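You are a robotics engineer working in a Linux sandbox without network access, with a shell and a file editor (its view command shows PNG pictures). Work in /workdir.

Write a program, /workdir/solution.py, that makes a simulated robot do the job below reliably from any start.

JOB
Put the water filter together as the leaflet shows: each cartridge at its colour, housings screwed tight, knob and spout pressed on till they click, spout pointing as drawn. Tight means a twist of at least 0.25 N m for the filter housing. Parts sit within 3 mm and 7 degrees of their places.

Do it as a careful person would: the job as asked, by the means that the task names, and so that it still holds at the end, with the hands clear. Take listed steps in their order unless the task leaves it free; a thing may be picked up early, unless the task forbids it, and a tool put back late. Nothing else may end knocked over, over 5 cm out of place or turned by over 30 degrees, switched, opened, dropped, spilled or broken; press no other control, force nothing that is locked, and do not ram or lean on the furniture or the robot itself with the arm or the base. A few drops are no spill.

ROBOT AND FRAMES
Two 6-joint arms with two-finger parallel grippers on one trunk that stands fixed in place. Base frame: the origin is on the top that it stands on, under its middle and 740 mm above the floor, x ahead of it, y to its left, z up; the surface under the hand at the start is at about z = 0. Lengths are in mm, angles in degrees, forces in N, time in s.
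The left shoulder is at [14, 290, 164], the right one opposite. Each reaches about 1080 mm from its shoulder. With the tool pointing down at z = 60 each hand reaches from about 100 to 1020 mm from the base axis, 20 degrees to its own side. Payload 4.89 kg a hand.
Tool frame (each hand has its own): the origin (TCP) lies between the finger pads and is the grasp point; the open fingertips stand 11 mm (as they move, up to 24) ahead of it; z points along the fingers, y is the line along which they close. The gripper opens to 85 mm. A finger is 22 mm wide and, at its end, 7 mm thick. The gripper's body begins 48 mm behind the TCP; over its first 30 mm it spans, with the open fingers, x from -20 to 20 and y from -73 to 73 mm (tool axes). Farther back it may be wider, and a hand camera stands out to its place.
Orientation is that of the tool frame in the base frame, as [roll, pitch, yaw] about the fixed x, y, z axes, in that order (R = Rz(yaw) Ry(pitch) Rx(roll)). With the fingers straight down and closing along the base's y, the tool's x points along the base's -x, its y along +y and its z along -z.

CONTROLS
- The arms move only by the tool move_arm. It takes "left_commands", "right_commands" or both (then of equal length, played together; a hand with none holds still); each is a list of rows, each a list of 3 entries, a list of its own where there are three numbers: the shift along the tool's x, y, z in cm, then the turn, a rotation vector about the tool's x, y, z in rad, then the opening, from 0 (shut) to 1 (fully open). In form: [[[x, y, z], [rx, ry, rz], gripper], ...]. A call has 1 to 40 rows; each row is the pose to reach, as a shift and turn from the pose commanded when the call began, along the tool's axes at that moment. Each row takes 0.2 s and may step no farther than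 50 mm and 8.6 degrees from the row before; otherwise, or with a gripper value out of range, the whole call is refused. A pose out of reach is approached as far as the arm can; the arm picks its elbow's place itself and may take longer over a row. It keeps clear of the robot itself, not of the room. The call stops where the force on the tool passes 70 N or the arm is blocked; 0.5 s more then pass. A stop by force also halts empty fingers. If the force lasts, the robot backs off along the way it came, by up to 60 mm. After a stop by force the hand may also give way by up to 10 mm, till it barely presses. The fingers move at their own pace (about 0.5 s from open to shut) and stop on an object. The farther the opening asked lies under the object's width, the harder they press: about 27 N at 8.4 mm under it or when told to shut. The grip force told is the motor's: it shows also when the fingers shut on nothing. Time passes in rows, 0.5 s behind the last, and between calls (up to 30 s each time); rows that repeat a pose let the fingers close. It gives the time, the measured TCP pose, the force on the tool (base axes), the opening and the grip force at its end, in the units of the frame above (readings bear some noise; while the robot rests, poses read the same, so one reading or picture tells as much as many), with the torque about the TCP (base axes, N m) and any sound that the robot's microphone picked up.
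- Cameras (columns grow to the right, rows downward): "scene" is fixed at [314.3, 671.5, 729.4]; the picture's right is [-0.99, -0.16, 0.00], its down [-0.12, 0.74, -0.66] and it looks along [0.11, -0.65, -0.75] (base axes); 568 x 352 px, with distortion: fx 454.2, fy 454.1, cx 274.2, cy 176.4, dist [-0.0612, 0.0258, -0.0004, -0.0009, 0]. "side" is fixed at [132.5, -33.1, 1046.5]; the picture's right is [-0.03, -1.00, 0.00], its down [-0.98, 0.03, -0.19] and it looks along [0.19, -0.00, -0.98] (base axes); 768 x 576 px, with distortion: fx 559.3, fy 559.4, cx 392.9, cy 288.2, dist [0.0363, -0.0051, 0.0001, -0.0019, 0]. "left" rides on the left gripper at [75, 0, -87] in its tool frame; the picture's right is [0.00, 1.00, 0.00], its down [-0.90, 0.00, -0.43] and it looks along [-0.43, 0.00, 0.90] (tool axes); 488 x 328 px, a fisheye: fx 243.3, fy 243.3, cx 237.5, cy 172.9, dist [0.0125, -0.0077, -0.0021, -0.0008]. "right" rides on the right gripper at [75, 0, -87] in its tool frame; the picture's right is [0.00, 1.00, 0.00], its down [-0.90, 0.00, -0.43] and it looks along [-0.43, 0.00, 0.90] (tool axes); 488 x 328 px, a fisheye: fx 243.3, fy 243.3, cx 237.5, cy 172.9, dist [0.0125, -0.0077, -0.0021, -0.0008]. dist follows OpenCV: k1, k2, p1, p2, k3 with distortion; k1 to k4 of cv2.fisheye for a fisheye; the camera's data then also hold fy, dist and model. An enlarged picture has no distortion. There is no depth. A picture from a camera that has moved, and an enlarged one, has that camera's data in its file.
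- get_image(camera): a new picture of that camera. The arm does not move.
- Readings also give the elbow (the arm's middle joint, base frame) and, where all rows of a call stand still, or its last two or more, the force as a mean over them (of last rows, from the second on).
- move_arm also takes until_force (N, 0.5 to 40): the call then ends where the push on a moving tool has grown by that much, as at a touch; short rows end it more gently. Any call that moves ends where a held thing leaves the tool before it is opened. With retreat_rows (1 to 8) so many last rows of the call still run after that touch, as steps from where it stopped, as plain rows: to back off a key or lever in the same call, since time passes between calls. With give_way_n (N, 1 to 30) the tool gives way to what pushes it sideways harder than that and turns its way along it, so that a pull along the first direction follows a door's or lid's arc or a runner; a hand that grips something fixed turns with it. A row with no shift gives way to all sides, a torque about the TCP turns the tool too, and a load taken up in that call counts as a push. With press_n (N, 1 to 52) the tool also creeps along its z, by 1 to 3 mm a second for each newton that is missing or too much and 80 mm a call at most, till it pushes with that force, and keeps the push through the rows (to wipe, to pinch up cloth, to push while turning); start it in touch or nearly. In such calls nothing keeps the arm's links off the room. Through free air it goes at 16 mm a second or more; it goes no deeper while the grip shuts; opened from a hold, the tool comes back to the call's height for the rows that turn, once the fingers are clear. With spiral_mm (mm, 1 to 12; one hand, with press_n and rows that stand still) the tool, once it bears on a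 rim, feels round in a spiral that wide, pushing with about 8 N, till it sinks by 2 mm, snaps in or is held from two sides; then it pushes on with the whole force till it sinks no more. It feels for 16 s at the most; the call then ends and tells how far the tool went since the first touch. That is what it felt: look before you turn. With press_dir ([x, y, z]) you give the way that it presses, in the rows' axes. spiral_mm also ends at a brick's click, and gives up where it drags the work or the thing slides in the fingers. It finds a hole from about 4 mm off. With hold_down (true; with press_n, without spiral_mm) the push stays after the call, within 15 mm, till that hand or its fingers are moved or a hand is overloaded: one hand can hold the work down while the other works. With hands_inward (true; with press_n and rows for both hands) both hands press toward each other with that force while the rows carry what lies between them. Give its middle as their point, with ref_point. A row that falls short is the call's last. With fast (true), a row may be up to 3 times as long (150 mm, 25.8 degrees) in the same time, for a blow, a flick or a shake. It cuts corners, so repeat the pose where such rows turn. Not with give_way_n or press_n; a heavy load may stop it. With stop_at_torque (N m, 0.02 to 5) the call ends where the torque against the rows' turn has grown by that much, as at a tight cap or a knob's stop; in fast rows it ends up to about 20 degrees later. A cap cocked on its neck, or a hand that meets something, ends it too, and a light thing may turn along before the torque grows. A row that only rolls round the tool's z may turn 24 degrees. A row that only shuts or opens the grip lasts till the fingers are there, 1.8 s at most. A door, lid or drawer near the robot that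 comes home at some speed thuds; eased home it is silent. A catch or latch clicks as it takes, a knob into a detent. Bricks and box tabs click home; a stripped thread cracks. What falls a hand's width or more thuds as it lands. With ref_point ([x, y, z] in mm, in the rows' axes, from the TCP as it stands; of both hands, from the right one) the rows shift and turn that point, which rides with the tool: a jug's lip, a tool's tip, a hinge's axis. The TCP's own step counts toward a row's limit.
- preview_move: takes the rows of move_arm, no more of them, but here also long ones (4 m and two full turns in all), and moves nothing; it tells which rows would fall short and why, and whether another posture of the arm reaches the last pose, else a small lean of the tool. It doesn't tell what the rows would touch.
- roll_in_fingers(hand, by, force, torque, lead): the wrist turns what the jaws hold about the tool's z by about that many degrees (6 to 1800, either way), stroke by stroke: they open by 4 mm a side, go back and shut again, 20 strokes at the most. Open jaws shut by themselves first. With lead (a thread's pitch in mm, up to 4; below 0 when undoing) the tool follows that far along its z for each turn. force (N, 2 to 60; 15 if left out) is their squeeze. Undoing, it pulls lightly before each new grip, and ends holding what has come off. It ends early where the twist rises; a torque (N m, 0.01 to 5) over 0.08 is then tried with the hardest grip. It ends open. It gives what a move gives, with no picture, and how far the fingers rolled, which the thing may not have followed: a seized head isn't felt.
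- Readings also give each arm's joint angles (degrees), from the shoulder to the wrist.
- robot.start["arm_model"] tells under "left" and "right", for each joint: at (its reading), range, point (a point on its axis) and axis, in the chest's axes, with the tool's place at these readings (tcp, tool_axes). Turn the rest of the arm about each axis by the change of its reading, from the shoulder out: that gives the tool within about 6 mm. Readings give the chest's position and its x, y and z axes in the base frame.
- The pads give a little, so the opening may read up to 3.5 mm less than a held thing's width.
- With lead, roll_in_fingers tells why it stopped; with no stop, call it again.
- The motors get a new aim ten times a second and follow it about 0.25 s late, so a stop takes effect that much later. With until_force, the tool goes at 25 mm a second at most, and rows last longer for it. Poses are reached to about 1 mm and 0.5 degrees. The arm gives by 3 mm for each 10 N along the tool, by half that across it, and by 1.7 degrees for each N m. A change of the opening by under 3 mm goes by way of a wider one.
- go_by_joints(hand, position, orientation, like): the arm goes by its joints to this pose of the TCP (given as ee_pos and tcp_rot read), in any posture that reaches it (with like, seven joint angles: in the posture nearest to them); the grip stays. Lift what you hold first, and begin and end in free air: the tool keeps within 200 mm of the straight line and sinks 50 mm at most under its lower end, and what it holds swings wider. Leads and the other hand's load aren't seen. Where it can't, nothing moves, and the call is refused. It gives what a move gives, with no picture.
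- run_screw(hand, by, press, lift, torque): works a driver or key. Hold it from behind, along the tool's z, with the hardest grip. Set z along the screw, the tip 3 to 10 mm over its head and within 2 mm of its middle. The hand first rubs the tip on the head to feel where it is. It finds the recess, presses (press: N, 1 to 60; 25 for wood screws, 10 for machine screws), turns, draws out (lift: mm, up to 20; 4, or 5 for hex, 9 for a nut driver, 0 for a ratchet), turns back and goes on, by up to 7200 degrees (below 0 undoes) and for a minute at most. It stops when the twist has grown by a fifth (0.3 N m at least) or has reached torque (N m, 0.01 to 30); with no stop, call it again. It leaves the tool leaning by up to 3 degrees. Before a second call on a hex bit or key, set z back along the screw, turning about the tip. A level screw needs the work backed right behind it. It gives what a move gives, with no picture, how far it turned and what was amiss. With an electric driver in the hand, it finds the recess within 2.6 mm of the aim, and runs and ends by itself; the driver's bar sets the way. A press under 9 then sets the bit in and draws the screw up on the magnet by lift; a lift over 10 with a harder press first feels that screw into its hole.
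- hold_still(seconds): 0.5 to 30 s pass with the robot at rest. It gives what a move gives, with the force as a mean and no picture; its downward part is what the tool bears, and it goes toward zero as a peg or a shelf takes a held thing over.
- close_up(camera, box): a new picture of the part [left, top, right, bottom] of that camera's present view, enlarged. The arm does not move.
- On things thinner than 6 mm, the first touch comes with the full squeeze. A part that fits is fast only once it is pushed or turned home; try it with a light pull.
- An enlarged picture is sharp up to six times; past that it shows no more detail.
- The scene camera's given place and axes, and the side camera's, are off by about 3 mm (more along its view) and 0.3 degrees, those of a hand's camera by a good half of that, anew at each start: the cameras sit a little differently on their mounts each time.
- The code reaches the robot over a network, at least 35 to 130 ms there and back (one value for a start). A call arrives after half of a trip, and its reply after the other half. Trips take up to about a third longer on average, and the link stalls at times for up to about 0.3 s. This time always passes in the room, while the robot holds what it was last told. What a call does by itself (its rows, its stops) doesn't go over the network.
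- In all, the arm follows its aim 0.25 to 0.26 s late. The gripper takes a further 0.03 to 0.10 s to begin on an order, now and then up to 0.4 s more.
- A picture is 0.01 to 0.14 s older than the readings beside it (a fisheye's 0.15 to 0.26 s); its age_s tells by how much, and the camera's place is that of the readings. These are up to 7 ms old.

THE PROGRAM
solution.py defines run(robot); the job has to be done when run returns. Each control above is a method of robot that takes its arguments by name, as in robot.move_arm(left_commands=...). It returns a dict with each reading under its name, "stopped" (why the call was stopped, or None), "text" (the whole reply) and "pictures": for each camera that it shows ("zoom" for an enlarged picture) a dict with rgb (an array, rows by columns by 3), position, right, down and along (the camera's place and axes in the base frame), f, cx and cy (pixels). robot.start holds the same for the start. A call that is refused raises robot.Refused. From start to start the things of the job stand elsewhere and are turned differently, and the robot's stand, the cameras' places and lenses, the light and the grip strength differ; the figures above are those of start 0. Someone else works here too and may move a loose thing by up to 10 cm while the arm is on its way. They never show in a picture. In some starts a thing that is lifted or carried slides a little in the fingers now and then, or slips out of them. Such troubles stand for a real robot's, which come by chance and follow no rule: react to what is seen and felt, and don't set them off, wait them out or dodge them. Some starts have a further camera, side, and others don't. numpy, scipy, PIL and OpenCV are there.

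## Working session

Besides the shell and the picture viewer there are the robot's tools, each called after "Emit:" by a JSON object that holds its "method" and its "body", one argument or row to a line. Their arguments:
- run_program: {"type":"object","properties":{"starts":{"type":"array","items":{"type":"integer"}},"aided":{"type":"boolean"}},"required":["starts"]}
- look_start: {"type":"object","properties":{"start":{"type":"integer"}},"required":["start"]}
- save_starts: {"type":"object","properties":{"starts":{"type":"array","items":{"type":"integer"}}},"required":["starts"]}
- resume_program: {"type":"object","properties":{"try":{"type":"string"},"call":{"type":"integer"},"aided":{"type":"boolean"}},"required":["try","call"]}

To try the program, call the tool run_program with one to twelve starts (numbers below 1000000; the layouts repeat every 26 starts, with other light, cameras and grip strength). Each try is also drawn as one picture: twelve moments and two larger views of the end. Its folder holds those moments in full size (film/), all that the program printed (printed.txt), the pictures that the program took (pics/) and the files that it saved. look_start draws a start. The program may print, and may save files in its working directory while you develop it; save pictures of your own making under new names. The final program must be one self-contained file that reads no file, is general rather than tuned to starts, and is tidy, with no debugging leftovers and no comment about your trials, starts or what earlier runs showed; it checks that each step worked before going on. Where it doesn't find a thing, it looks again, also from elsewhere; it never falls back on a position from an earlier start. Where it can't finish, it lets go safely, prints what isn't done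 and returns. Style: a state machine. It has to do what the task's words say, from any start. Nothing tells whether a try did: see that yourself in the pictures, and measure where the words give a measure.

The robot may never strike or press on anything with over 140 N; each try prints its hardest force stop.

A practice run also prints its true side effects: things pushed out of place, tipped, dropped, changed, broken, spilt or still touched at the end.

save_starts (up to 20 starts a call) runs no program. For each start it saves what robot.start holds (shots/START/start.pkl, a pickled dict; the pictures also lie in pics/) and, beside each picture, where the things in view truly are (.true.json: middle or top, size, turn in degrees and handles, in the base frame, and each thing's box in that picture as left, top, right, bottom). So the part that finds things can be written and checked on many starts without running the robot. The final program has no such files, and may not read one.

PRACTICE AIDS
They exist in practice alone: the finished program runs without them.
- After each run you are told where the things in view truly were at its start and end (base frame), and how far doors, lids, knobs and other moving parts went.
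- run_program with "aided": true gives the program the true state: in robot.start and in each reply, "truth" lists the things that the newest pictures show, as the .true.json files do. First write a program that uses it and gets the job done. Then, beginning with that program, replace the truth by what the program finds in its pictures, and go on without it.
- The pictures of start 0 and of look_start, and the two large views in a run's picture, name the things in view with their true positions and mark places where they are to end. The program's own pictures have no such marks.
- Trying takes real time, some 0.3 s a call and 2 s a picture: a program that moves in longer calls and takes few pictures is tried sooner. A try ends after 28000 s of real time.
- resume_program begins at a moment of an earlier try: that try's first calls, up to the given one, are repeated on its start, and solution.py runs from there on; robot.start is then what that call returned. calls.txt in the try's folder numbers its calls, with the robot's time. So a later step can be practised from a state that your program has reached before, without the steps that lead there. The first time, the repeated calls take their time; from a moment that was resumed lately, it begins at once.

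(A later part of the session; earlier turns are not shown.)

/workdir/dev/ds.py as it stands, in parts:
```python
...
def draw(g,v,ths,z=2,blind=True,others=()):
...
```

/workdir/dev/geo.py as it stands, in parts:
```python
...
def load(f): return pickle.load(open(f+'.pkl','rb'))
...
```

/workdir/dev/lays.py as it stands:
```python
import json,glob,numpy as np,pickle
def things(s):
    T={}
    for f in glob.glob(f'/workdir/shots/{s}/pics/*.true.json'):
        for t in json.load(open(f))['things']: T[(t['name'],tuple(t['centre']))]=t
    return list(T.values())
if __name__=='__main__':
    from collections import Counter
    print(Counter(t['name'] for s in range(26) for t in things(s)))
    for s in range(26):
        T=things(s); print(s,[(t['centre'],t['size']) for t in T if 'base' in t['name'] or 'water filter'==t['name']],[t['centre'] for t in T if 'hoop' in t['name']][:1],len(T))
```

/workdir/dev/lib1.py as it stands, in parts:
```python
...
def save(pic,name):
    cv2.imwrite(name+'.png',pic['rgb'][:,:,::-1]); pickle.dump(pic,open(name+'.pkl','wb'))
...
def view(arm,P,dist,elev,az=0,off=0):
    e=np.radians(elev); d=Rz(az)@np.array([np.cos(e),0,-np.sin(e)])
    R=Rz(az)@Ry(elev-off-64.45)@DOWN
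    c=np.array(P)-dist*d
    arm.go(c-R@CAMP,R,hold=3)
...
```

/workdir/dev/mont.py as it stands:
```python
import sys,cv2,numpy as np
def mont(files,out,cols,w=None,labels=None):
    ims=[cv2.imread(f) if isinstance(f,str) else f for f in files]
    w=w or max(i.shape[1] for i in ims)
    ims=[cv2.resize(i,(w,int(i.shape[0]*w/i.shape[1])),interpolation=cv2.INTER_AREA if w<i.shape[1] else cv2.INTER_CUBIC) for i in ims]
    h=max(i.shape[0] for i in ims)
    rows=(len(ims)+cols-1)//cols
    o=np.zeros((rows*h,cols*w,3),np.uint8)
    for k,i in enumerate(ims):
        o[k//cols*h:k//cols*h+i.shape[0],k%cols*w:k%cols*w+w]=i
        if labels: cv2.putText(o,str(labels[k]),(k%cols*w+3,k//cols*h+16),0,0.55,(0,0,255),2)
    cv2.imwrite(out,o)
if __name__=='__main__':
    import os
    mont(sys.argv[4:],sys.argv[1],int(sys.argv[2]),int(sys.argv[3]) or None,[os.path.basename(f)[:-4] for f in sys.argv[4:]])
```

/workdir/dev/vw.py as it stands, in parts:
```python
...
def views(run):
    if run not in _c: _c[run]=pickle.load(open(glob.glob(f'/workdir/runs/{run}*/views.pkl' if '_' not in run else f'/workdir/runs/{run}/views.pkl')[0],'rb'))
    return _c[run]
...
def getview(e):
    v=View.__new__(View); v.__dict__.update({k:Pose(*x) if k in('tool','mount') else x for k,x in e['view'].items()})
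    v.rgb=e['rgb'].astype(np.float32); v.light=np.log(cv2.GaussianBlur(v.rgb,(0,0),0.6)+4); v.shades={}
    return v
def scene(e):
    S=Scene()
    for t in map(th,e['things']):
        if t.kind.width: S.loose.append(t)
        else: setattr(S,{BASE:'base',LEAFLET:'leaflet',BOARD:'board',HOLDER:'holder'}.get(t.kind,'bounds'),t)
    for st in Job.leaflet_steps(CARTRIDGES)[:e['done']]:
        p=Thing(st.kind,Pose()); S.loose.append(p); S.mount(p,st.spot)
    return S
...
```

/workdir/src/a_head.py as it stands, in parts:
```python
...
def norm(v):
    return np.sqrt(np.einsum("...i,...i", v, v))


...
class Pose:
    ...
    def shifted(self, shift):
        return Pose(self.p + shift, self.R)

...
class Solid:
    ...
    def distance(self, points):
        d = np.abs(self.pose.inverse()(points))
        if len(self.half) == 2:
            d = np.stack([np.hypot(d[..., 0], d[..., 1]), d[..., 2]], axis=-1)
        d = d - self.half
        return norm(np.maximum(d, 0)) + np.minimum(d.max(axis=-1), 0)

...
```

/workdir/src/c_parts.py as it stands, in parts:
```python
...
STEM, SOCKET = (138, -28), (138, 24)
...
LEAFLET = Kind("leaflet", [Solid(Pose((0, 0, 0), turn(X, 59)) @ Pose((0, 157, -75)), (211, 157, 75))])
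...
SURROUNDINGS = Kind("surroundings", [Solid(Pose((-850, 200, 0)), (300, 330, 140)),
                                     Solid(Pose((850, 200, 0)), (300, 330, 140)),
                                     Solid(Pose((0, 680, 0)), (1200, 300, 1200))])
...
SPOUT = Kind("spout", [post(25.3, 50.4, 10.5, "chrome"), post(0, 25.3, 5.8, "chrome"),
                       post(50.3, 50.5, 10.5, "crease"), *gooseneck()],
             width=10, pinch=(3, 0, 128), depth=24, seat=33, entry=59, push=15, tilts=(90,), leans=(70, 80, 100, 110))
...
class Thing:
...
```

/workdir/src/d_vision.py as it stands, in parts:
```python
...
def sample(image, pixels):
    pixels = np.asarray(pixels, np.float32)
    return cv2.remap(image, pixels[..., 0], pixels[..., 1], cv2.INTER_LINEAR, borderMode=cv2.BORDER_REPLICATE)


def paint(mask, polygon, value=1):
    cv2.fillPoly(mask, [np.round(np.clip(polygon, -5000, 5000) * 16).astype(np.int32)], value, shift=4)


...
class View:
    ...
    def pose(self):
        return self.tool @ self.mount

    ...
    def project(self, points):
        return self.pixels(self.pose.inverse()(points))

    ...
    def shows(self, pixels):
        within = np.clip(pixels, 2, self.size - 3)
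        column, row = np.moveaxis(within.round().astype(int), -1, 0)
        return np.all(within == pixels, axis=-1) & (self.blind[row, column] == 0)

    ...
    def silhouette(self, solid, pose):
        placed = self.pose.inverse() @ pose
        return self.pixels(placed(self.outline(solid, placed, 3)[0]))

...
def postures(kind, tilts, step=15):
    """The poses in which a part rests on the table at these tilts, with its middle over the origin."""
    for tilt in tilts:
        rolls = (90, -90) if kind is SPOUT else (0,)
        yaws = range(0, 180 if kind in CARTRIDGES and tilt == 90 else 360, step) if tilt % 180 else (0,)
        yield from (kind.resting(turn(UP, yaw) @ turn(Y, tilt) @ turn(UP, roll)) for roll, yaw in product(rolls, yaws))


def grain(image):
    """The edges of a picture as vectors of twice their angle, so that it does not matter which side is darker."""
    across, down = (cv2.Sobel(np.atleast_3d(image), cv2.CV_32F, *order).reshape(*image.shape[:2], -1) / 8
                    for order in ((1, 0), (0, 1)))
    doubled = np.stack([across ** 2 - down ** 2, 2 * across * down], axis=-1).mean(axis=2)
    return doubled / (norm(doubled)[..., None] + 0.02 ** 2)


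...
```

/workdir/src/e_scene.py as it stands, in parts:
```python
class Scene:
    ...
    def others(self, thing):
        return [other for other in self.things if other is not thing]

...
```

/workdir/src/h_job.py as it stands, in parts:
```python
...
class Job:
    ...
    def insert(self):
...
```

```bash
cd /workdir && grep -A12 "^GRASP \[10 spout sb1" runs/025_start19/log.txt | cut -c1-200 | head -12; for s in 18 24 1 4 10 15 21; do echo -n "$s: "; sed -n '/^DROP spout/,$p' runs/025_start$s/log.txt | grep -o "look [0-9]*" | tr -d 'look' | tr '\n' ' '; echo; done
```

```text
GRASP [10 spout sb1] t=104 real=225 #68
   #69 r1  [379.9, -60.8, 212.0] [179.9, 0.0, 104.6] F [-0.3, -0.2, -0.2] Mz 0.01 gap 27.8 
   #70 r10 {'until_force': 4} [380.3, -60.6, 164.3] [179.9, -0.1, 104.5] F [0.7, -0.6, 0.1] Mz -0.02 gap 27.8 
   #71 r1  [379.9, -60.7, 164.2] [-180.0, 0.0, 104.6] F [-2.9, -1.7, 0.1] Mz -0.01 gap 10.1 
   #72 r15 {'until_force': 25} [380.4, -61.0, 178.8] [-179.9, -0.1, 104.6] F [-0.2, -0.2, -0.5] Mz 0.02 gap 10.1 heard: pop
   #73 r4  [380.8, -61.9, 227.1] [180.0, -0.1, 104.5] F [-0.3, 0.0, -0.8] Mz 0.0 gap 10.1 
CARRY [10 spout sb1] t=116 real=239 #73
   #75 r4  [378.9, -61.7, 203.4] [180.0, 0.0, 90.4] F [0.0, -0.1, -0.5] Mz 0.02 gap 10.1 
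ALIGN [10 spout sb1] t=118 real=242 #75
   #76 look 24
   #77 look 25
     fit v25 spout HELD sup 0.77 ev 129 at [378.8 -58.7  72.8] moved [ 0.5 -0.3  1.4] turned 0.7 err [ 0.3 -1.3  0.5] tilt 0.8/0  (1)
18:  48  49  50  51  52  53  54  55 
24:  29  30  31  32  33  34  35  36 
1:  34  35  36  37  38  39  40  41 
4:  29  30  31  32  33  34  35  36 
10:  29  30  31  32  33  34  35  36 
15:  28  29  30  31  32  33  34  35 
21:  61  62  63  64  65  66  67  68 
```

```bash
cd /workdir && sed -i "/unused local/d" dev/names.py && sed -n 326,340p runs/025_start21/log.txt | cut -c1-200; python3 - <<'EOF'
import sys; sys.path.insert(0,'/workdir/dev')
import pickle, numpy as np
from PIL import Image
ims=[]
for s,i in [(18,48),(24,29),(1,34),(4,29),(10,29),(15,28),(21,61)]:
    V=pickle.load(open(f'runs/025_start{s}/views.pkl','rb'))
    ims.append(V[i+1]['rgb'])
    print(s,[ (t['centre'],t.get('tilt'),{k:v for k,v in t.items() if k not in('name','centre','tilt','box')}) for t in V[i+1]['truth'] if t['name']=='filter spout'])
ims.append(ims[0]*0)
Image.fromarray(np.concatenate([np.concatenate(ims[:4],1),np.concatenate(ims[4:],1)],0)).save('/tmp/m.png')
EOF
```

```text
CHOOSE [9 knob sb0] t=553 real=1048 #221
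   #223 r15  [111.5, -178.8, 622.3] [180.0, 0.0, -134.9] F [-0.3, 0.4, 0.1] Mz -0.02 gap 73.3 
   #225 l16  [78.2, 57.3, 95.4] [179.9, 0.0, 75.4] F [1.1, -1.1, -0.3] Mz 0.01 gap 44.9 
     grasp left SEAT slant 0 cost 53 [78.5 58.1 34.5]
AIM [9 knob sb0] t=563 real=1062 #225
   #226 look 44
     fit v44 knob sup 0.43 ev 16 at [78.3 58.8  0. ] moved [-0.2  0.8  0. ] turned 0.0 err [ 0.3 -0.2  0. ] tilt 0.0/0  (1)
GRASP [9 knob sb0] t=563 real=1064 #227
   #228 l1  [77.9, 58.3, 83.5] [179.9, 0.0, 75.4] F [0.3, -1.4, 0.9] Mz 0.02 gap 44.4 
   #229 l10 {'until_force': 4} [78.6, 58.5, 34.7] [179.9, -0.1, 74.9] F [-0.4, -0.4, -0.4] Mz -0.02 gap 44.4 
   #230 l1  [78.6, 58.5, 34.7] [179.9, -0.1, 74.9] F [0.0, 0.2, -0.6] Mz 0.0 gap 16.9 
!!! grasp Setback the fingers did not close on the knob
RECOVER [9 knob sb1] t=567 real=1070 #230
   #231 l1  [78.6, 58.5, 34.7] [179.9, -0.1, 74.9] F [0.2, 0.3, 0.1] Mz 0.0 gap 44.7 
   #233 l6  [78.4, 58.4, 94.2] [179.9, -0.1, 74.9] F [-0.4, 1.3, -0.7] Mz 0.0 gap 44.7 
18 [([483.0, -222.0, 9.0], 93, {'size': [76.0, 21.0, 162.0], 'yaw': -130.0, 'foot_top_z': [-6.0, 24.0]})]
24 [([442.0, -153.0, 9.0], 93, {'size': [76.0, 21.0, 162.0], 'yaw': -167.0, 'foot_top_z': [-6.0, 24.0]})]
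1 [([470.0, -344.0, 19.0], 99, {'size': [76.0, 21.0, 162.0], 'yaw': -1.0, 'foot_top_z': [-10.0, 48.0]})]
4 [([696.0, -85.0, 16.0], 98, {'size': [76.0, 21.0, 162.0], 'yaw': 50.0, 'foot_top_z': [-8.0, 40.0]})]
10 [([466.0, -376.0, 9.0], 93, {'size': [76.0, 21.0, 162.0], 'yaw': -19.0, 'foot_top_z': [-6.0, 24.0]})]
15 [([560.0, -256.0, 16.0], 98, {'size': [76.0, 21.0, 162.0], 'yaw': -145.0, 'foot_top_z': [-8.0, 40.0]})]
21 [([518.0, -213.0, 9.0], 93, {'size': [76.0, 21.0, 162.0], 'yaw': 164.0, 'foot_top_z': [-6.0, 24.0]})]
```

View /tmp/m.png

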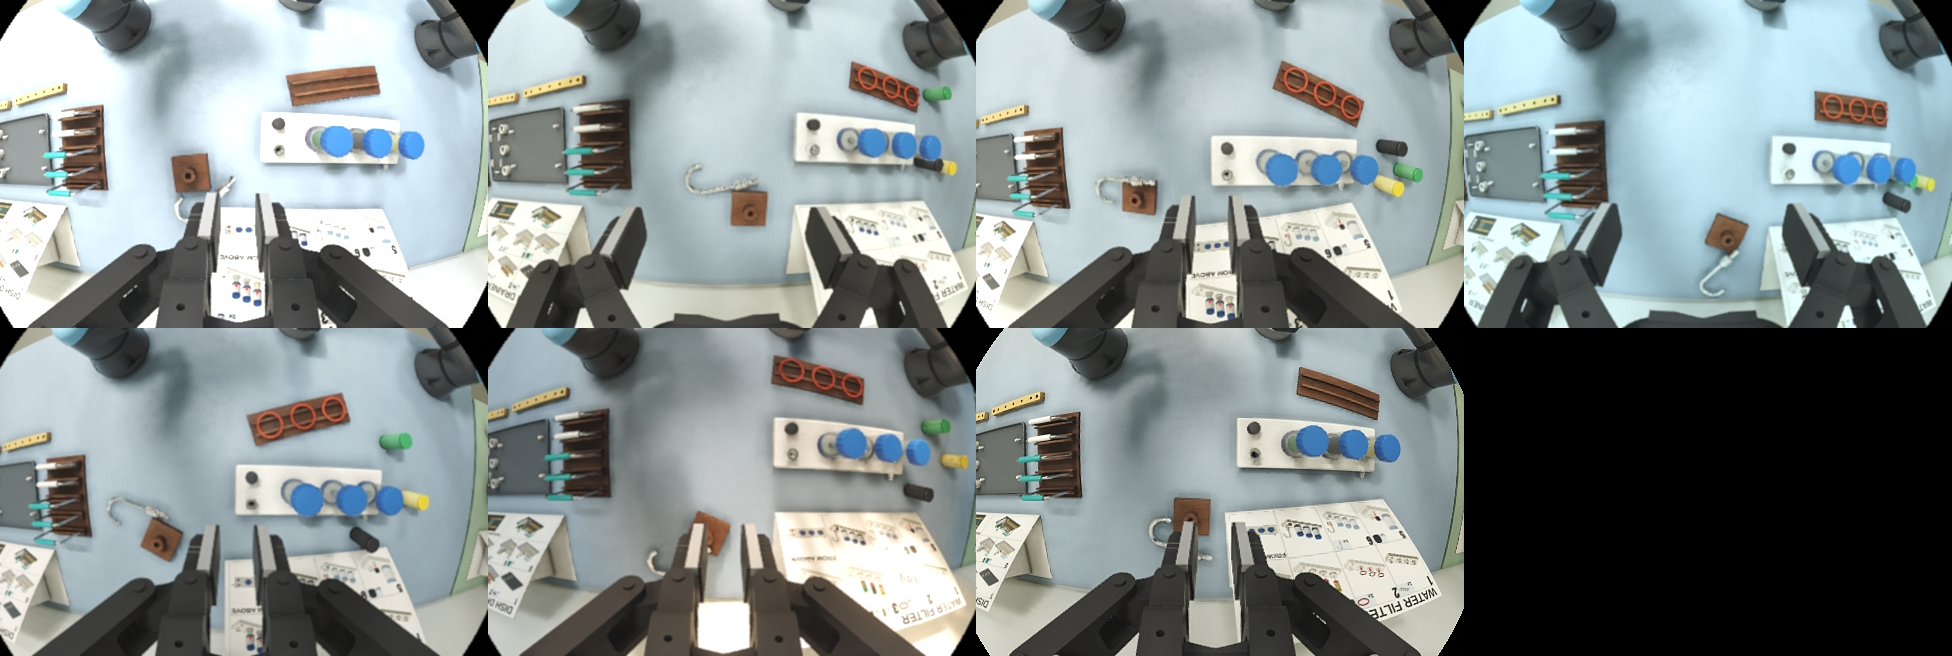

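```bash
cd /workdir && cat dev/ds.py | head -60; cat > dev/t14.py <<'EOF'
from vw import *
import time
CASES=[('025_start18',48),('025_start24',29),('025_start1',34),('025_start4',29),('025_start10',29),('025_start15',28),('025_start21',61)]
def tr(e):
    return next((t for t in e['truth'] if t['name']=='filter spout'),None)
def lying(view, kind, around, reach, others):
    cell, half = 1.5, kind.height / 2 + 20
    steps = np.arange(-reach - half, reach + half, cell)
    grid=np.stack(np.meshgrid(around[0] + steps, around[1] + steps, kind.width / 2), axis=-1)[:, :, 0]
    pixels = view.project(grid)
    covered=cv2.dilate(view.blind,np.ones((5,5),np.uint8))
    for t in others:
        if t.kind is LEAFLET or t.kind.width: 
            for s in t.kind.solids: paint(covered,view.silhouette(s,t.pose))
    free=view.shows(pixels)*(sample(covered,pixels)==0)*(others[0].distance(grid)>0)
    edges = cv2.GaussianBlur(np.float32(grain(sample(view.light, pixels)) * free[..., None]), (0, 0), 1)
    found = []
    for posture in postures(kind, [90], step=5):
        shape = np.zeros((int(2 * half / cell),) * 2, np.float32)
        for solid in kind.solids:
            paint(shape, cv2.convexHull(np.float32(posture(solid.hull)[:, :2] + half) / cell))
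        stencil = grain(cv2.GaussianBlur(shape, (0, 0), 0.8) / 4)
        _, score, _, (column, row) = cv2.minMaxLoc(cv2.matchTemplate(edges, stencil, cv2.TM_CCORR))
        place = around[:2] + steps[[column, row]] + half
        found.append((score / norm(stencil).sum(), posture.shifted((*place, 0))))
    return sorted(found, key=lambda item: -item[0])
if __name__=='__main__':
  for run,i0 in CASES[int(sys.argv[1])::2]:
    V=views(run); T=next(tr(e) for e in V[i0:] if tr(e))
    for i in range(i0,i0+8):
        e=V[i]; v=getview(e); S=scene(V[-1]); t0=time.time()
        F=lying(v,SPOUT,(S.holder.pose.p+S.base.pose((*SOCKET,0)))/2,300,S.things)
        d=[norm(p((27.5,0,81))[:2]-T['centre'][:2]) for s,p in F]
        good=[s for (s,p),x in zip(F,d) if x<25]; bad=[s for (s,p),x in zip(F,d) if x>70]
        print(run,i,'top %.2f d %.0f  good %.2f bad %.2f  %.1fs'%(F[0][0],d[0],max(good,default=0),max(bad,default=0),time.time()-t0),flush=True)
EOF
export OMP_NUM_THREADS=1; (python3 dev/t14.py 0 > /tmp/a0 2>&1 & python3 dev/t14.py 1 > /tmp/a1 2>&1; wait); cat /tmp/a0 /tmp/a1
```

```text
import pickle,glob,sys,re,numpy as np,cv2,json
sys.path.insert(0,'/workdir/dev')
from mont import mont
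from lays import things
np.set_printoptions(precision=2,suppress=True,linewidth=180)
def load_src(g):
    for f in sorted(glob.glob('/workdir/src/*.py')): exec(compile(open(f).read(),f,'exec'),g)
def logs(pat='01[23]'):
    for f in sorted(glob.glob(f'/workdir/runs/{pat}_start*/log.pkl')):
        yield int(re.search(r'start(\d+)',f).group(1)),pickle.load(open(f,'rb'))['log']
def basexy(s):
    T=things(s%26); b=[t['centre'] for t in T if 'base' in t['name']]
    if b: return np.array([b[0][0]-8.5,b[0][1],0])
    h=max([t['centre'] for t in T if 'tall plate' in t['name']]); return np.array([h[0]-93-8.5,h[1]+610,0])
def mkview(g,e,cast=None,mount=None):
    d=e['reply']; S=[]
    for k in('left','right'):
        K=g['Kinematics'](k,(60,420 if k=='left' else -420))
        T=g['Pose'](d[k+'_ee_pos'],g['Rotation'].from_euler('xyz',d[k+'_tcp_rot'],degrees=True).as_matrix())
        if k==e['side']:
            p=e['pic']; T=g['Pose'](p['position'],g['Rotation'].from_matrix(np.array([p['right'],p['down'],p['along']]).T).as_matrix())@g['CAMERA'].inverse()
        for c,r in K.spheres(K.joints(T),g['hand_spheres'](d[k+'_finger_gap'])).values(): S.append(np.c_[c[0],r])
    return g['View'](e['pic'],g['tool_of'](e['pic']),mount or g['CAMERA'],np.concatenate(S),cast)
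def draw(g,v,ths,z=2,blind=True,others=()):
    im=cv2.resize(v.rgb.astype(np.uint8)[...,::-1],None,fx=z,fy=z,interpolation=cv2.INTER_CUBIC)
    if blind:
        cs,_=cv2.findContours(cv2.resize(v.blind,None,fx=z,fy=z,interpolation=cv2.INTER_NEAREST),cv2.RETR_LIST,cv2.CHAIN_APPROX_NONE); cv2.drawContours(im,cs,-1,(255,255,0),1)
    for t in ths:
        if t.kind.colour is None:
            for so in t.kind.solids: cv2.polylines(im,[np.round((v.silhouette(so,t.pose)+.5)*z-.5).astype(np.int32)],True,(255,0,255),1)
        for col,P,px,n in g['visible_outline'](v,t.kind,v.pose.inverse()@t.pose,others,3):
            for u in px: cv2.circle(im,tuple(np.round(((u+.5)*z-.5)*16).astype(int)),12,(255,0,255),-1,cv2.LINE_AA,4)
    return im
def truth_things(g,s):
    K={'sediment cartridge':g['CARTRIDGES'][0],'carbon cartridge':g['CARTRIDGES'][1],'mineral cartridge':g['CARTRIDGES'][2],'filter housing':g['HOUSING'],'filter tap knob':g['KNOB'],'filter seal':g['SEAL']}
    Thing,upright,Pose=g['Thing'],g['upright'],g['Pose']; out=[Thing(g['BASE'],upright(basexy(s)+[.5,0,0],-90))]; T=things(s%26)
    for t in T:
        c=np.array(t['centre'])
        if t['name'] in K: out.append(Thing(K[t['name']],upright([c[0],c[1],t['foot_top_z'][0]])))
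        if t['name']=='water filter leaflet': out.append(Thing(g['LEAFLET'],upright(c*[1,1,0],t['yaw'])@Pose((0,-96,0))))
        if t['name']=='filter spout':
            P=upright([c[0],c[1],20],t['yaw'])@Pose((-28.3,0,0)); out+=[Thing(g['SPOUT'],P),Thing(g['HOLDER'],upright(P.p*[1,1,0],t['yaw']-25))]
    S=[t for t in T if t['name']=='filter seal']
    out.append(Thing(g['BOARD'],upright(np.mean([t['centre'] for t in S],0)*[1,1,0],S[0]['yaw'])))
    return out
025_start18 48 top 0.50 d 280  good 0.49 bad 0.50  3.4s
025_start18 49 top 0.52 d 437  good 0.26 bad 0.52  3.8s
025_start18 50 top 0.47 d 441  good 0.26 bad 0.47  4.4s
025_start18 51 top 0.50 d 438  good 0.15 bad 0.50  3.9s
025_start18 52 top 0.49 d 363  good 0.47 bad 0.49  5.0s
025_start18 53 top 0.54 d 7  good 0.54 bad 0.47  7.0s
025_start18 54 top 0.47 d 443  good 0.26 bad 0.47  5.0s
025_start18 55 top 0.46 d 360  good 0.42 bad 0.46  5.4s
025_start1 34 top 0.41 d 311  good 0.00 bad 0.41  4.3s
025_start1 35 top 0.44 d 480  good 0.23 bad 0.44  5.0s
025_start1 36 top 0.42 d 459  good 0.00 bad 0.42  4.6s
025_start1 37 top 0.42 d 477  good 0.00 bad 0.42  3.4s
025_start1 38 top 0.41 d 226  good 0.30 bad 0.41  3.3s
025_start1 39 top 0.42 d 387  good 0.21 bad 0.42  3.9s
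025_start1 40 top 0.39 d 342  good 0.27 bad 0.39  4.7s
025_start1 41 top 0.40 d 369  good 0.00 bad 0.40  4.6s
025_start10 29 top 0.42 d 343  good 0.39 bad 0.42  4.8s
025_start10 30 top 0.45 d 404  good 0.37 bad 0.45  4.6s
025_start10 31 top 0.43 d 397  good 0.27 bad 0.43  4.1s
025_start10 32 top 0.43 d 403  good 0.00 bad 0.43  3.5s
025_start10 33 top 0.41 d 396  good 0.00 bad 0.41  3.7s
025_start10 34 top 0.45 d 420  good 0.39 bad 0.45  4.4s
025_start10 35 top 0.40 d 483  good 0.00 bad 0.40  6.6s
025_start10 36 top 0.44 d 403  good 0.00 bad 0.44  5.0s
025_start21 61 top 0.46 d 491  good 0.22 bad 0.46  5.8s
025_start21 62 top 0.51 d 487  good 0.29 bad 0.51  5.7s
025_start21 63 top 0.45 d 491  good 0.00 bad 0.45  4.1s
025_start21 64 top 0.48 d 488  good 0.00 bad 0.48  3.5s
025_start21 65 top 0.40 d 435  good 0.00 bad 0.40  4.4s
025_start21 66 top 0.56 d 3  good 0.56 bad 0.44  3.1s
025_start21 67 top 0.47 d 484  good 0.20 bad 0.47  3.8s
025_start21 68 top 0.47 d 488  good 0.45 bad 0.47  4.6s
025_start24 29 top 0.49 d 3  good 0.49 bad 0.41  3.5s
025_start24 30 top 0.50 d 447  good 0.36 bad 0.50  3.6s
025_start24 31 top 0.44 d 452  good 0.00 bad 0.44  3.4s
025_start24 32 top 0.50 d 445  good 0.36 bad 0.50  4.0s
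025_start24 33 top 0.52 d 1  good 0.52 bad 0.39  4.6s
025_start24 34 top 0.50 d 434  good 0.42 bad 0.50  4.4s
025_start24 35 top 0.43 d 450  good 0.00 bad 0.43  4.6s
025_start24 36 top 0.53 d 4  good 0.53 bad 0.47  3.9s
025_start4 29 top 0.44 d 504  good 0.00 bad 0.44  3.6s
025_start4 30 top 0.55 d 7  good 0.55 bad 0.50  5.8s
025_start4 31 top 0.42 d 509  good 0.00 bad 0.42  4.9s
025_start4 32 top 0.45 d 498  good 0.00 bad 0.45  6.3s
025_start4 33 top 0.49 d 10  good 0.49 bad 0.46  4.4s
025_start4 34 top 0.56 d 14  good 0.56 bad 0.52  5.2s
025_start4 35 top 0.48 d 6  good 0.48 bad 0.45  4.9s
025_start4 36 top 0.46 d 505  good 0.43 bad 0.46  5.4s
025_start15 28 top 0.45 d 2  good 0.45 bad 0.40  4.3s
025_start15 29 top 0.45 d 508  good 0.00 bad 0.45  4.9s
025_start15 30 top 0.38 d 548  good 0.00 bad 0.38  3.3s
025_start15 31 top 0.43 d 505  good 0.00 bad 0.43  3.3s
025_start15 32 top 0.45 d 8  good 0.45 bad 0.42  3.5s
025_start15 33 top 0.57 d 6  good 0.57 bad 0.45  4.1s
025_start15 34 top 0.42 d 552  good 0.30 bad 0.42  3.5s
025_start15 35 top 0.49 d 3  good 0.49 bad 0.44  3.5s
```

```bash
cd /workdir && cat > dev/t15.py <<'EOF'
from t14 import *
ims=[];lab=[]
for run,i in [('025_start1',35),('025_start10',30),('025_start18',49),('025_start24',30),('025_start1',39),('025_start21',68)]:
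    V=views(run); e=V[i]; v=getview(e); S=scene(V[-1])
    F=lying(v,SPOUT,(S.holder.pose.p+S.base.pose((*SOCKET,0)))/2,300,S.things)
    ims.append(draw(G,v,[Thing(SPOUT,F[0][1])])); lab.append(f'{run}:{i} {F[0][0]:.2f}')
mont(ims,'/tmp/m.png',3,660,lab)
EOF
python3 dev/t15.py
```

```text
(no output)
```

View /tmp/m.png

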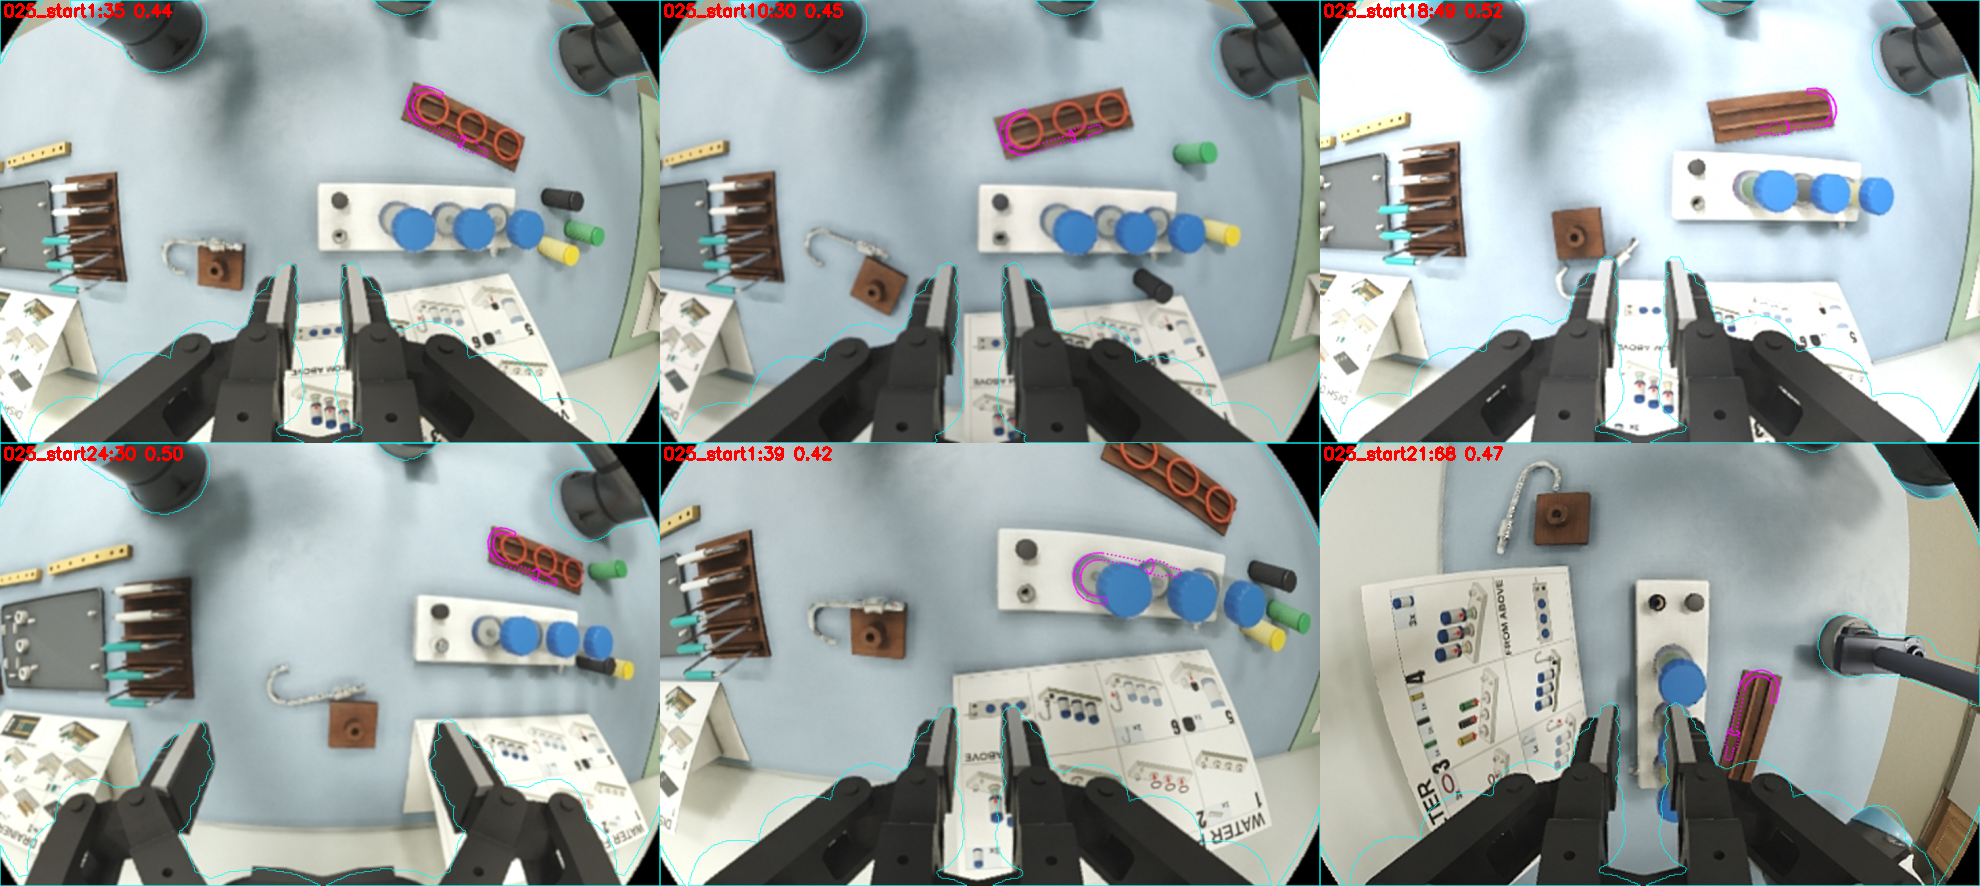

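```bash
cd /workdir && cat > dev/t16.py <<'EOF'
from t14 import *
def lying2(view, kind, around, reach, others, mode):
    cell, half = 2, kind.height / 2 + 20
    steps = np.arange(-reach - half, reach + half, cell)
    grid=np.stack(np.meshgrid(around[0] + steps, around[1] + steps, kind.width / 2), axis=-1)[:, :, 0]
    pixels = view.project(grid)
    covered=view.blind.copy()
    for t in others:
        if t.kind is SURROUNDINGS: continue
        for s in t.kind.solids[t.kind.colour=='white':]: paint(covered,view.silhouette(s,t.pose))
    covered=cv2.dilate(covered,np.ones((5,5),np.uint8))
    free=view.shows(pixels)*(sample(covered,pixels)==0)*(others[0].distance(grid)>0)
    edges = cv2.GaussianBlur(np.float32(grain(sample(view.light, pixels)) * free[..., None]), (0, 0), 1)
    shade = np.float32(sample(view.shade('chrome'),pixels)*free)
    out={'e':[],'r':[],'s':[]}
    for posture in postures(kind, [90], step=5):
        shape = np.zeros((int(2 * half / cell),) * 2, np.float32)
        for solid in kind.solids:
            paint(shape, cv2.convexHull(np.float32(posture(solid.hull)[:, :2] + half) / cell))
        stencil = grain(cv2.GaussianBlur(shape, (0, 0), 0.8) / 4)
        E=cv2.matchTemplate(edges, stencil, cv2.TM_CCORR)/norm(stencil).sum()
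        ring=cv2.dilate(shape,np.ones((11,11)))-cv2.dilate(shape,np.ones((5,5)))
        R=cv2.matchTemplate(shade, shape/shape.sum()-ring/ring.sum(), cv2.TM_CCORR)
        for k,M in (('e',E),('r',R),('s',E+R)):
            _, score, _, (column, row) = cv2.minMaxLoc(M)
            out[k].append((score, posture.shifted((*(around[:2] + steps[[column, row]] + half), 0))))
    return {k:sorted(f, key=lambda item: -item[0]) for k,f in out.items()}
if __name__=='__main__':
  for run,i0 in CASES[int(sys.argv[1])::2]:
    V=views(run); T=next(tr(e) for e in V[i0:] if tr(e))
    for i in range(i0,i0+8):
        e=V[i]; v=getview(e); S=scene(V[-1]); t0=time.time(); s=''
        for k,F in lying2(v,SPOUT,(S.holder.pose.p+S.base.pose((*SOCKET,0)))/2,300,S.things,0).items():
            d=[norm(p((27.5,0,81))[:2]-T['centre'][:2]) for s,p in F]
            good=[s for (s,p),x in zip(F,d) if x<25]; bad=[s for (s,p),x in zip(F,d) if x>70]
            s+=' | %s d%3.0f %.2f/%.2f'%(k,d[0],max(good,default=0),max(bad,default=0))
        print(run[4:],i-i0,s,flush=True)
EOF
export OMP_NUM_THREADS=1; (python3 dev/t16.py 0 > /tmp/a0 2>&1 & python3 dev/t16.py 1 > /tmp/a1 2>&1; wait); cat /tmp/a0 /tmp/a1
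```

```text
start18 0  | e d  5 0.40/0.37 | r d  9 0.56/0.47 | s d  9 0.90/0.78
start18 1  | e d377 0.24/0.35 | r d223 0.33/0.43 | s d223 0.49/0.75
start18 2  | e d296 0.00/0.30 | r d371 0.00/0.32 | s d377 0.00/0.45
start18 3  | e d389 0.20/0.30 | r d338 0.28/0.36 | s d 28 0.42/0.41
start18 4  | e d  6 0.37/0.36 | r d 13 0.55/0.45 | s d 11 0.88/0.73
start18 5  | e d  9 0.54/0.37 | r d  4 0.60/0.45 | s d  7 1.11/0.76
start18 6  | e d365 0.00/0.37 | r d371 0.00/0.51 | s d371 0.00/0.82
start18 7  | e d  7 0.42/0.36 | r d 11 0.61/0.43 | s d 11 1.02/0.75
start1 0  | e d184 0.23/0.36 | r d193 0.35/0.45 | s d200 0.57/0.74
start1 1  | e d187 0.25/0.31 | r d338 0.31/0.45 | s d289 0.55/0.71
start1 2  | e d187 0.19/0.37 | r d192 0.00/0.50 | s d191 0.40/0.78
start1 3  | e d145 0.00/0.29 | r d148 0.00/0.28 | s d205 0.00/0.55
start1 4  | e d417 0.00/0.26 | r d419 0.00/0.42 | s d419 0.00/0.58
start1 5  | e d287 0.28/0.36 | r d299 0.38/0.52 | s d291 0.65/0.86
start1 6  | e d103 0.22/0.36 | r d407 0.00/0.44 | s d108 0.40/0.73
start1 7  | e d268 0.00/0.31 | r d283 0.00/0.48 | s d283 0.00/0.78
start10 0  | e d  5 0.39/0.38 | r d 11 0.65/0.44 | s d 11 1.03/0.72
start10 1  | e d  2 0.37/0.35 | r d  5 0.57/0.48 | s d  3 0.90/0.73
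start10 2  | e d157 0.35/0.37 | r d  8 0.60/0.50 | s d  8 0.93/0.80
start10 3  | e d175 0.17/0.32 | r d178 0.16/0.29 | s d177 0.33/0.57
start10 4  | e d349 0.00/0.31 | r d453 0.32/0.46 | s d360 0.44/0.66
start10 5  | e d  4 0.46/0.35 | r d  5 0.62/0.48 | s d  5 1.03/0.77
start10 6  | e d438 0.00/0.38 | r d434 0.29/0.48 | s d382 0.00/0.74
start10 7  | e d321 0.00/0.35 | r d372 0.00/0.46 | s d368 0.00/0.76
start21 0  | e d264 0.29/0.46 | r d378 0.23/0.46 | s d382 0.51/0.81
start21 1  | e d245 0.32/0.40 | r d279 0.33/0.44 | s d277 0.60/0.80
start21 2  | e d432 0.00/0.26 | r d398 0.00/0.40 | s d378 0.00/0.57
start21 3  | e d262 0.00/0.34 | r d272 0.21/0.50 | s d272 0.00/0.80
start21 4  | e d266 0.27/0.44 | r d261 0.27/0.42 | s d299 0.54/0.74
start21 5  | e d  4 0.56/0.43 | r d  2 0.53/0.44 | s d  3 1.07/0.87
start21 6  | e d259 0.00/0.46 | r d379 0.00/0.47 | s d260 0.00/0.83
start21 7  | e d  4 0.46/0.42 | r d  6 0.52/0.47 | s d  2 0.91/0.87
start24 0  | e d  2 0.47/0.39 | r d  9 0.52/0.51 | s d  9 0.95/0.82
start24 1  | e d243 0.34/0.40 | r d375 0.24/0.43 | s d241 0.56/0.79
start24 2  | e d 15 0.27/0.26 | r d315 0.26/0.43 | s d203 0.51/0.51
start24 3  | e d  3 0.32/0.26 | r d  5 0.40/0.37 | s d  5 0.67/0.53
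start24 4  | e d  1 0.51/0.38 | r d  9 0.54/0.47 | s d  9 1.03/0.79
start24 5  | e d  2 0.44/0.40 | r d  3 0.45/0.45 | s d240 0.84/0.84
start24 6  | e d231 0.00/0.39 | r d233 0.00/0.53 | s d231 0.00/0.92
start24 7  | e d  2 0.53/0.38 | r d277 0.40/0.43 | s d  2 0.87/0.73
start4 0  | e d358 0.00/0.26 | r d357 0.27/0.42 | s d357 0.00/0.62
start4 1  | e d  7 0.51/0.33 | r d293 0.38/0.46 | s d  7 0.84/0.76
start4 2  | e d362 0.00/0.21 | r d367 0.00/0.33 | s d364 0.00/0.43
start4 3  | e d190 0.00/0.20 | r d137 0.00/0.23 | s d120 0.00/0.35
start4 4  | e d  8 0.48/0.29 | r d 16 0.52/0.44 | s d 12 0.96/0.69
start4 5  | e d 13 0.52/0.37 | r d405 0.38/0.43 | s d 10 0.84/0.74
start4 6  | e d 10 0.47/0.30 | r d403 0.47/0.49 | s d 14 0.88/0.76
start4 7  | e d  9 0.42/0.32 | r d287 0.44/0.44 | s d  9 0.81/0.75
start15 0  | e d485 0.40/0.41 | r d321 0.35/0.51 | s d483 0.71/0.83
start15 1  | e d364 0.00/0.40 | r d358 0.24/0.43 | s d360 0.31/0.76
start15 2  | e d326 0.00/0.34 | r d286 0.00/0.48 | s d323 0.00/0.66
start15 3  | e d361 0.00/0.29 | r d482 0.00/0.43 | s d484 0.33/0.66
start15 4  | e d  8 0.43/0.41 | r d325 0.34/0.51 | s d485 0.72/0.79
start15 5  | e d  8 0.53/0.44 | r d362 0.41/0.42 | s d  8 0.91/0.84
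start15 6  | e d403 0.28/0.41 | r d295 0.33/0.53 | s d370 0.56/0.78
start15 7  | e d  8 0.47/0.45 | r d  8 0.48/0.41 | s d  8 0.94/0.79
```

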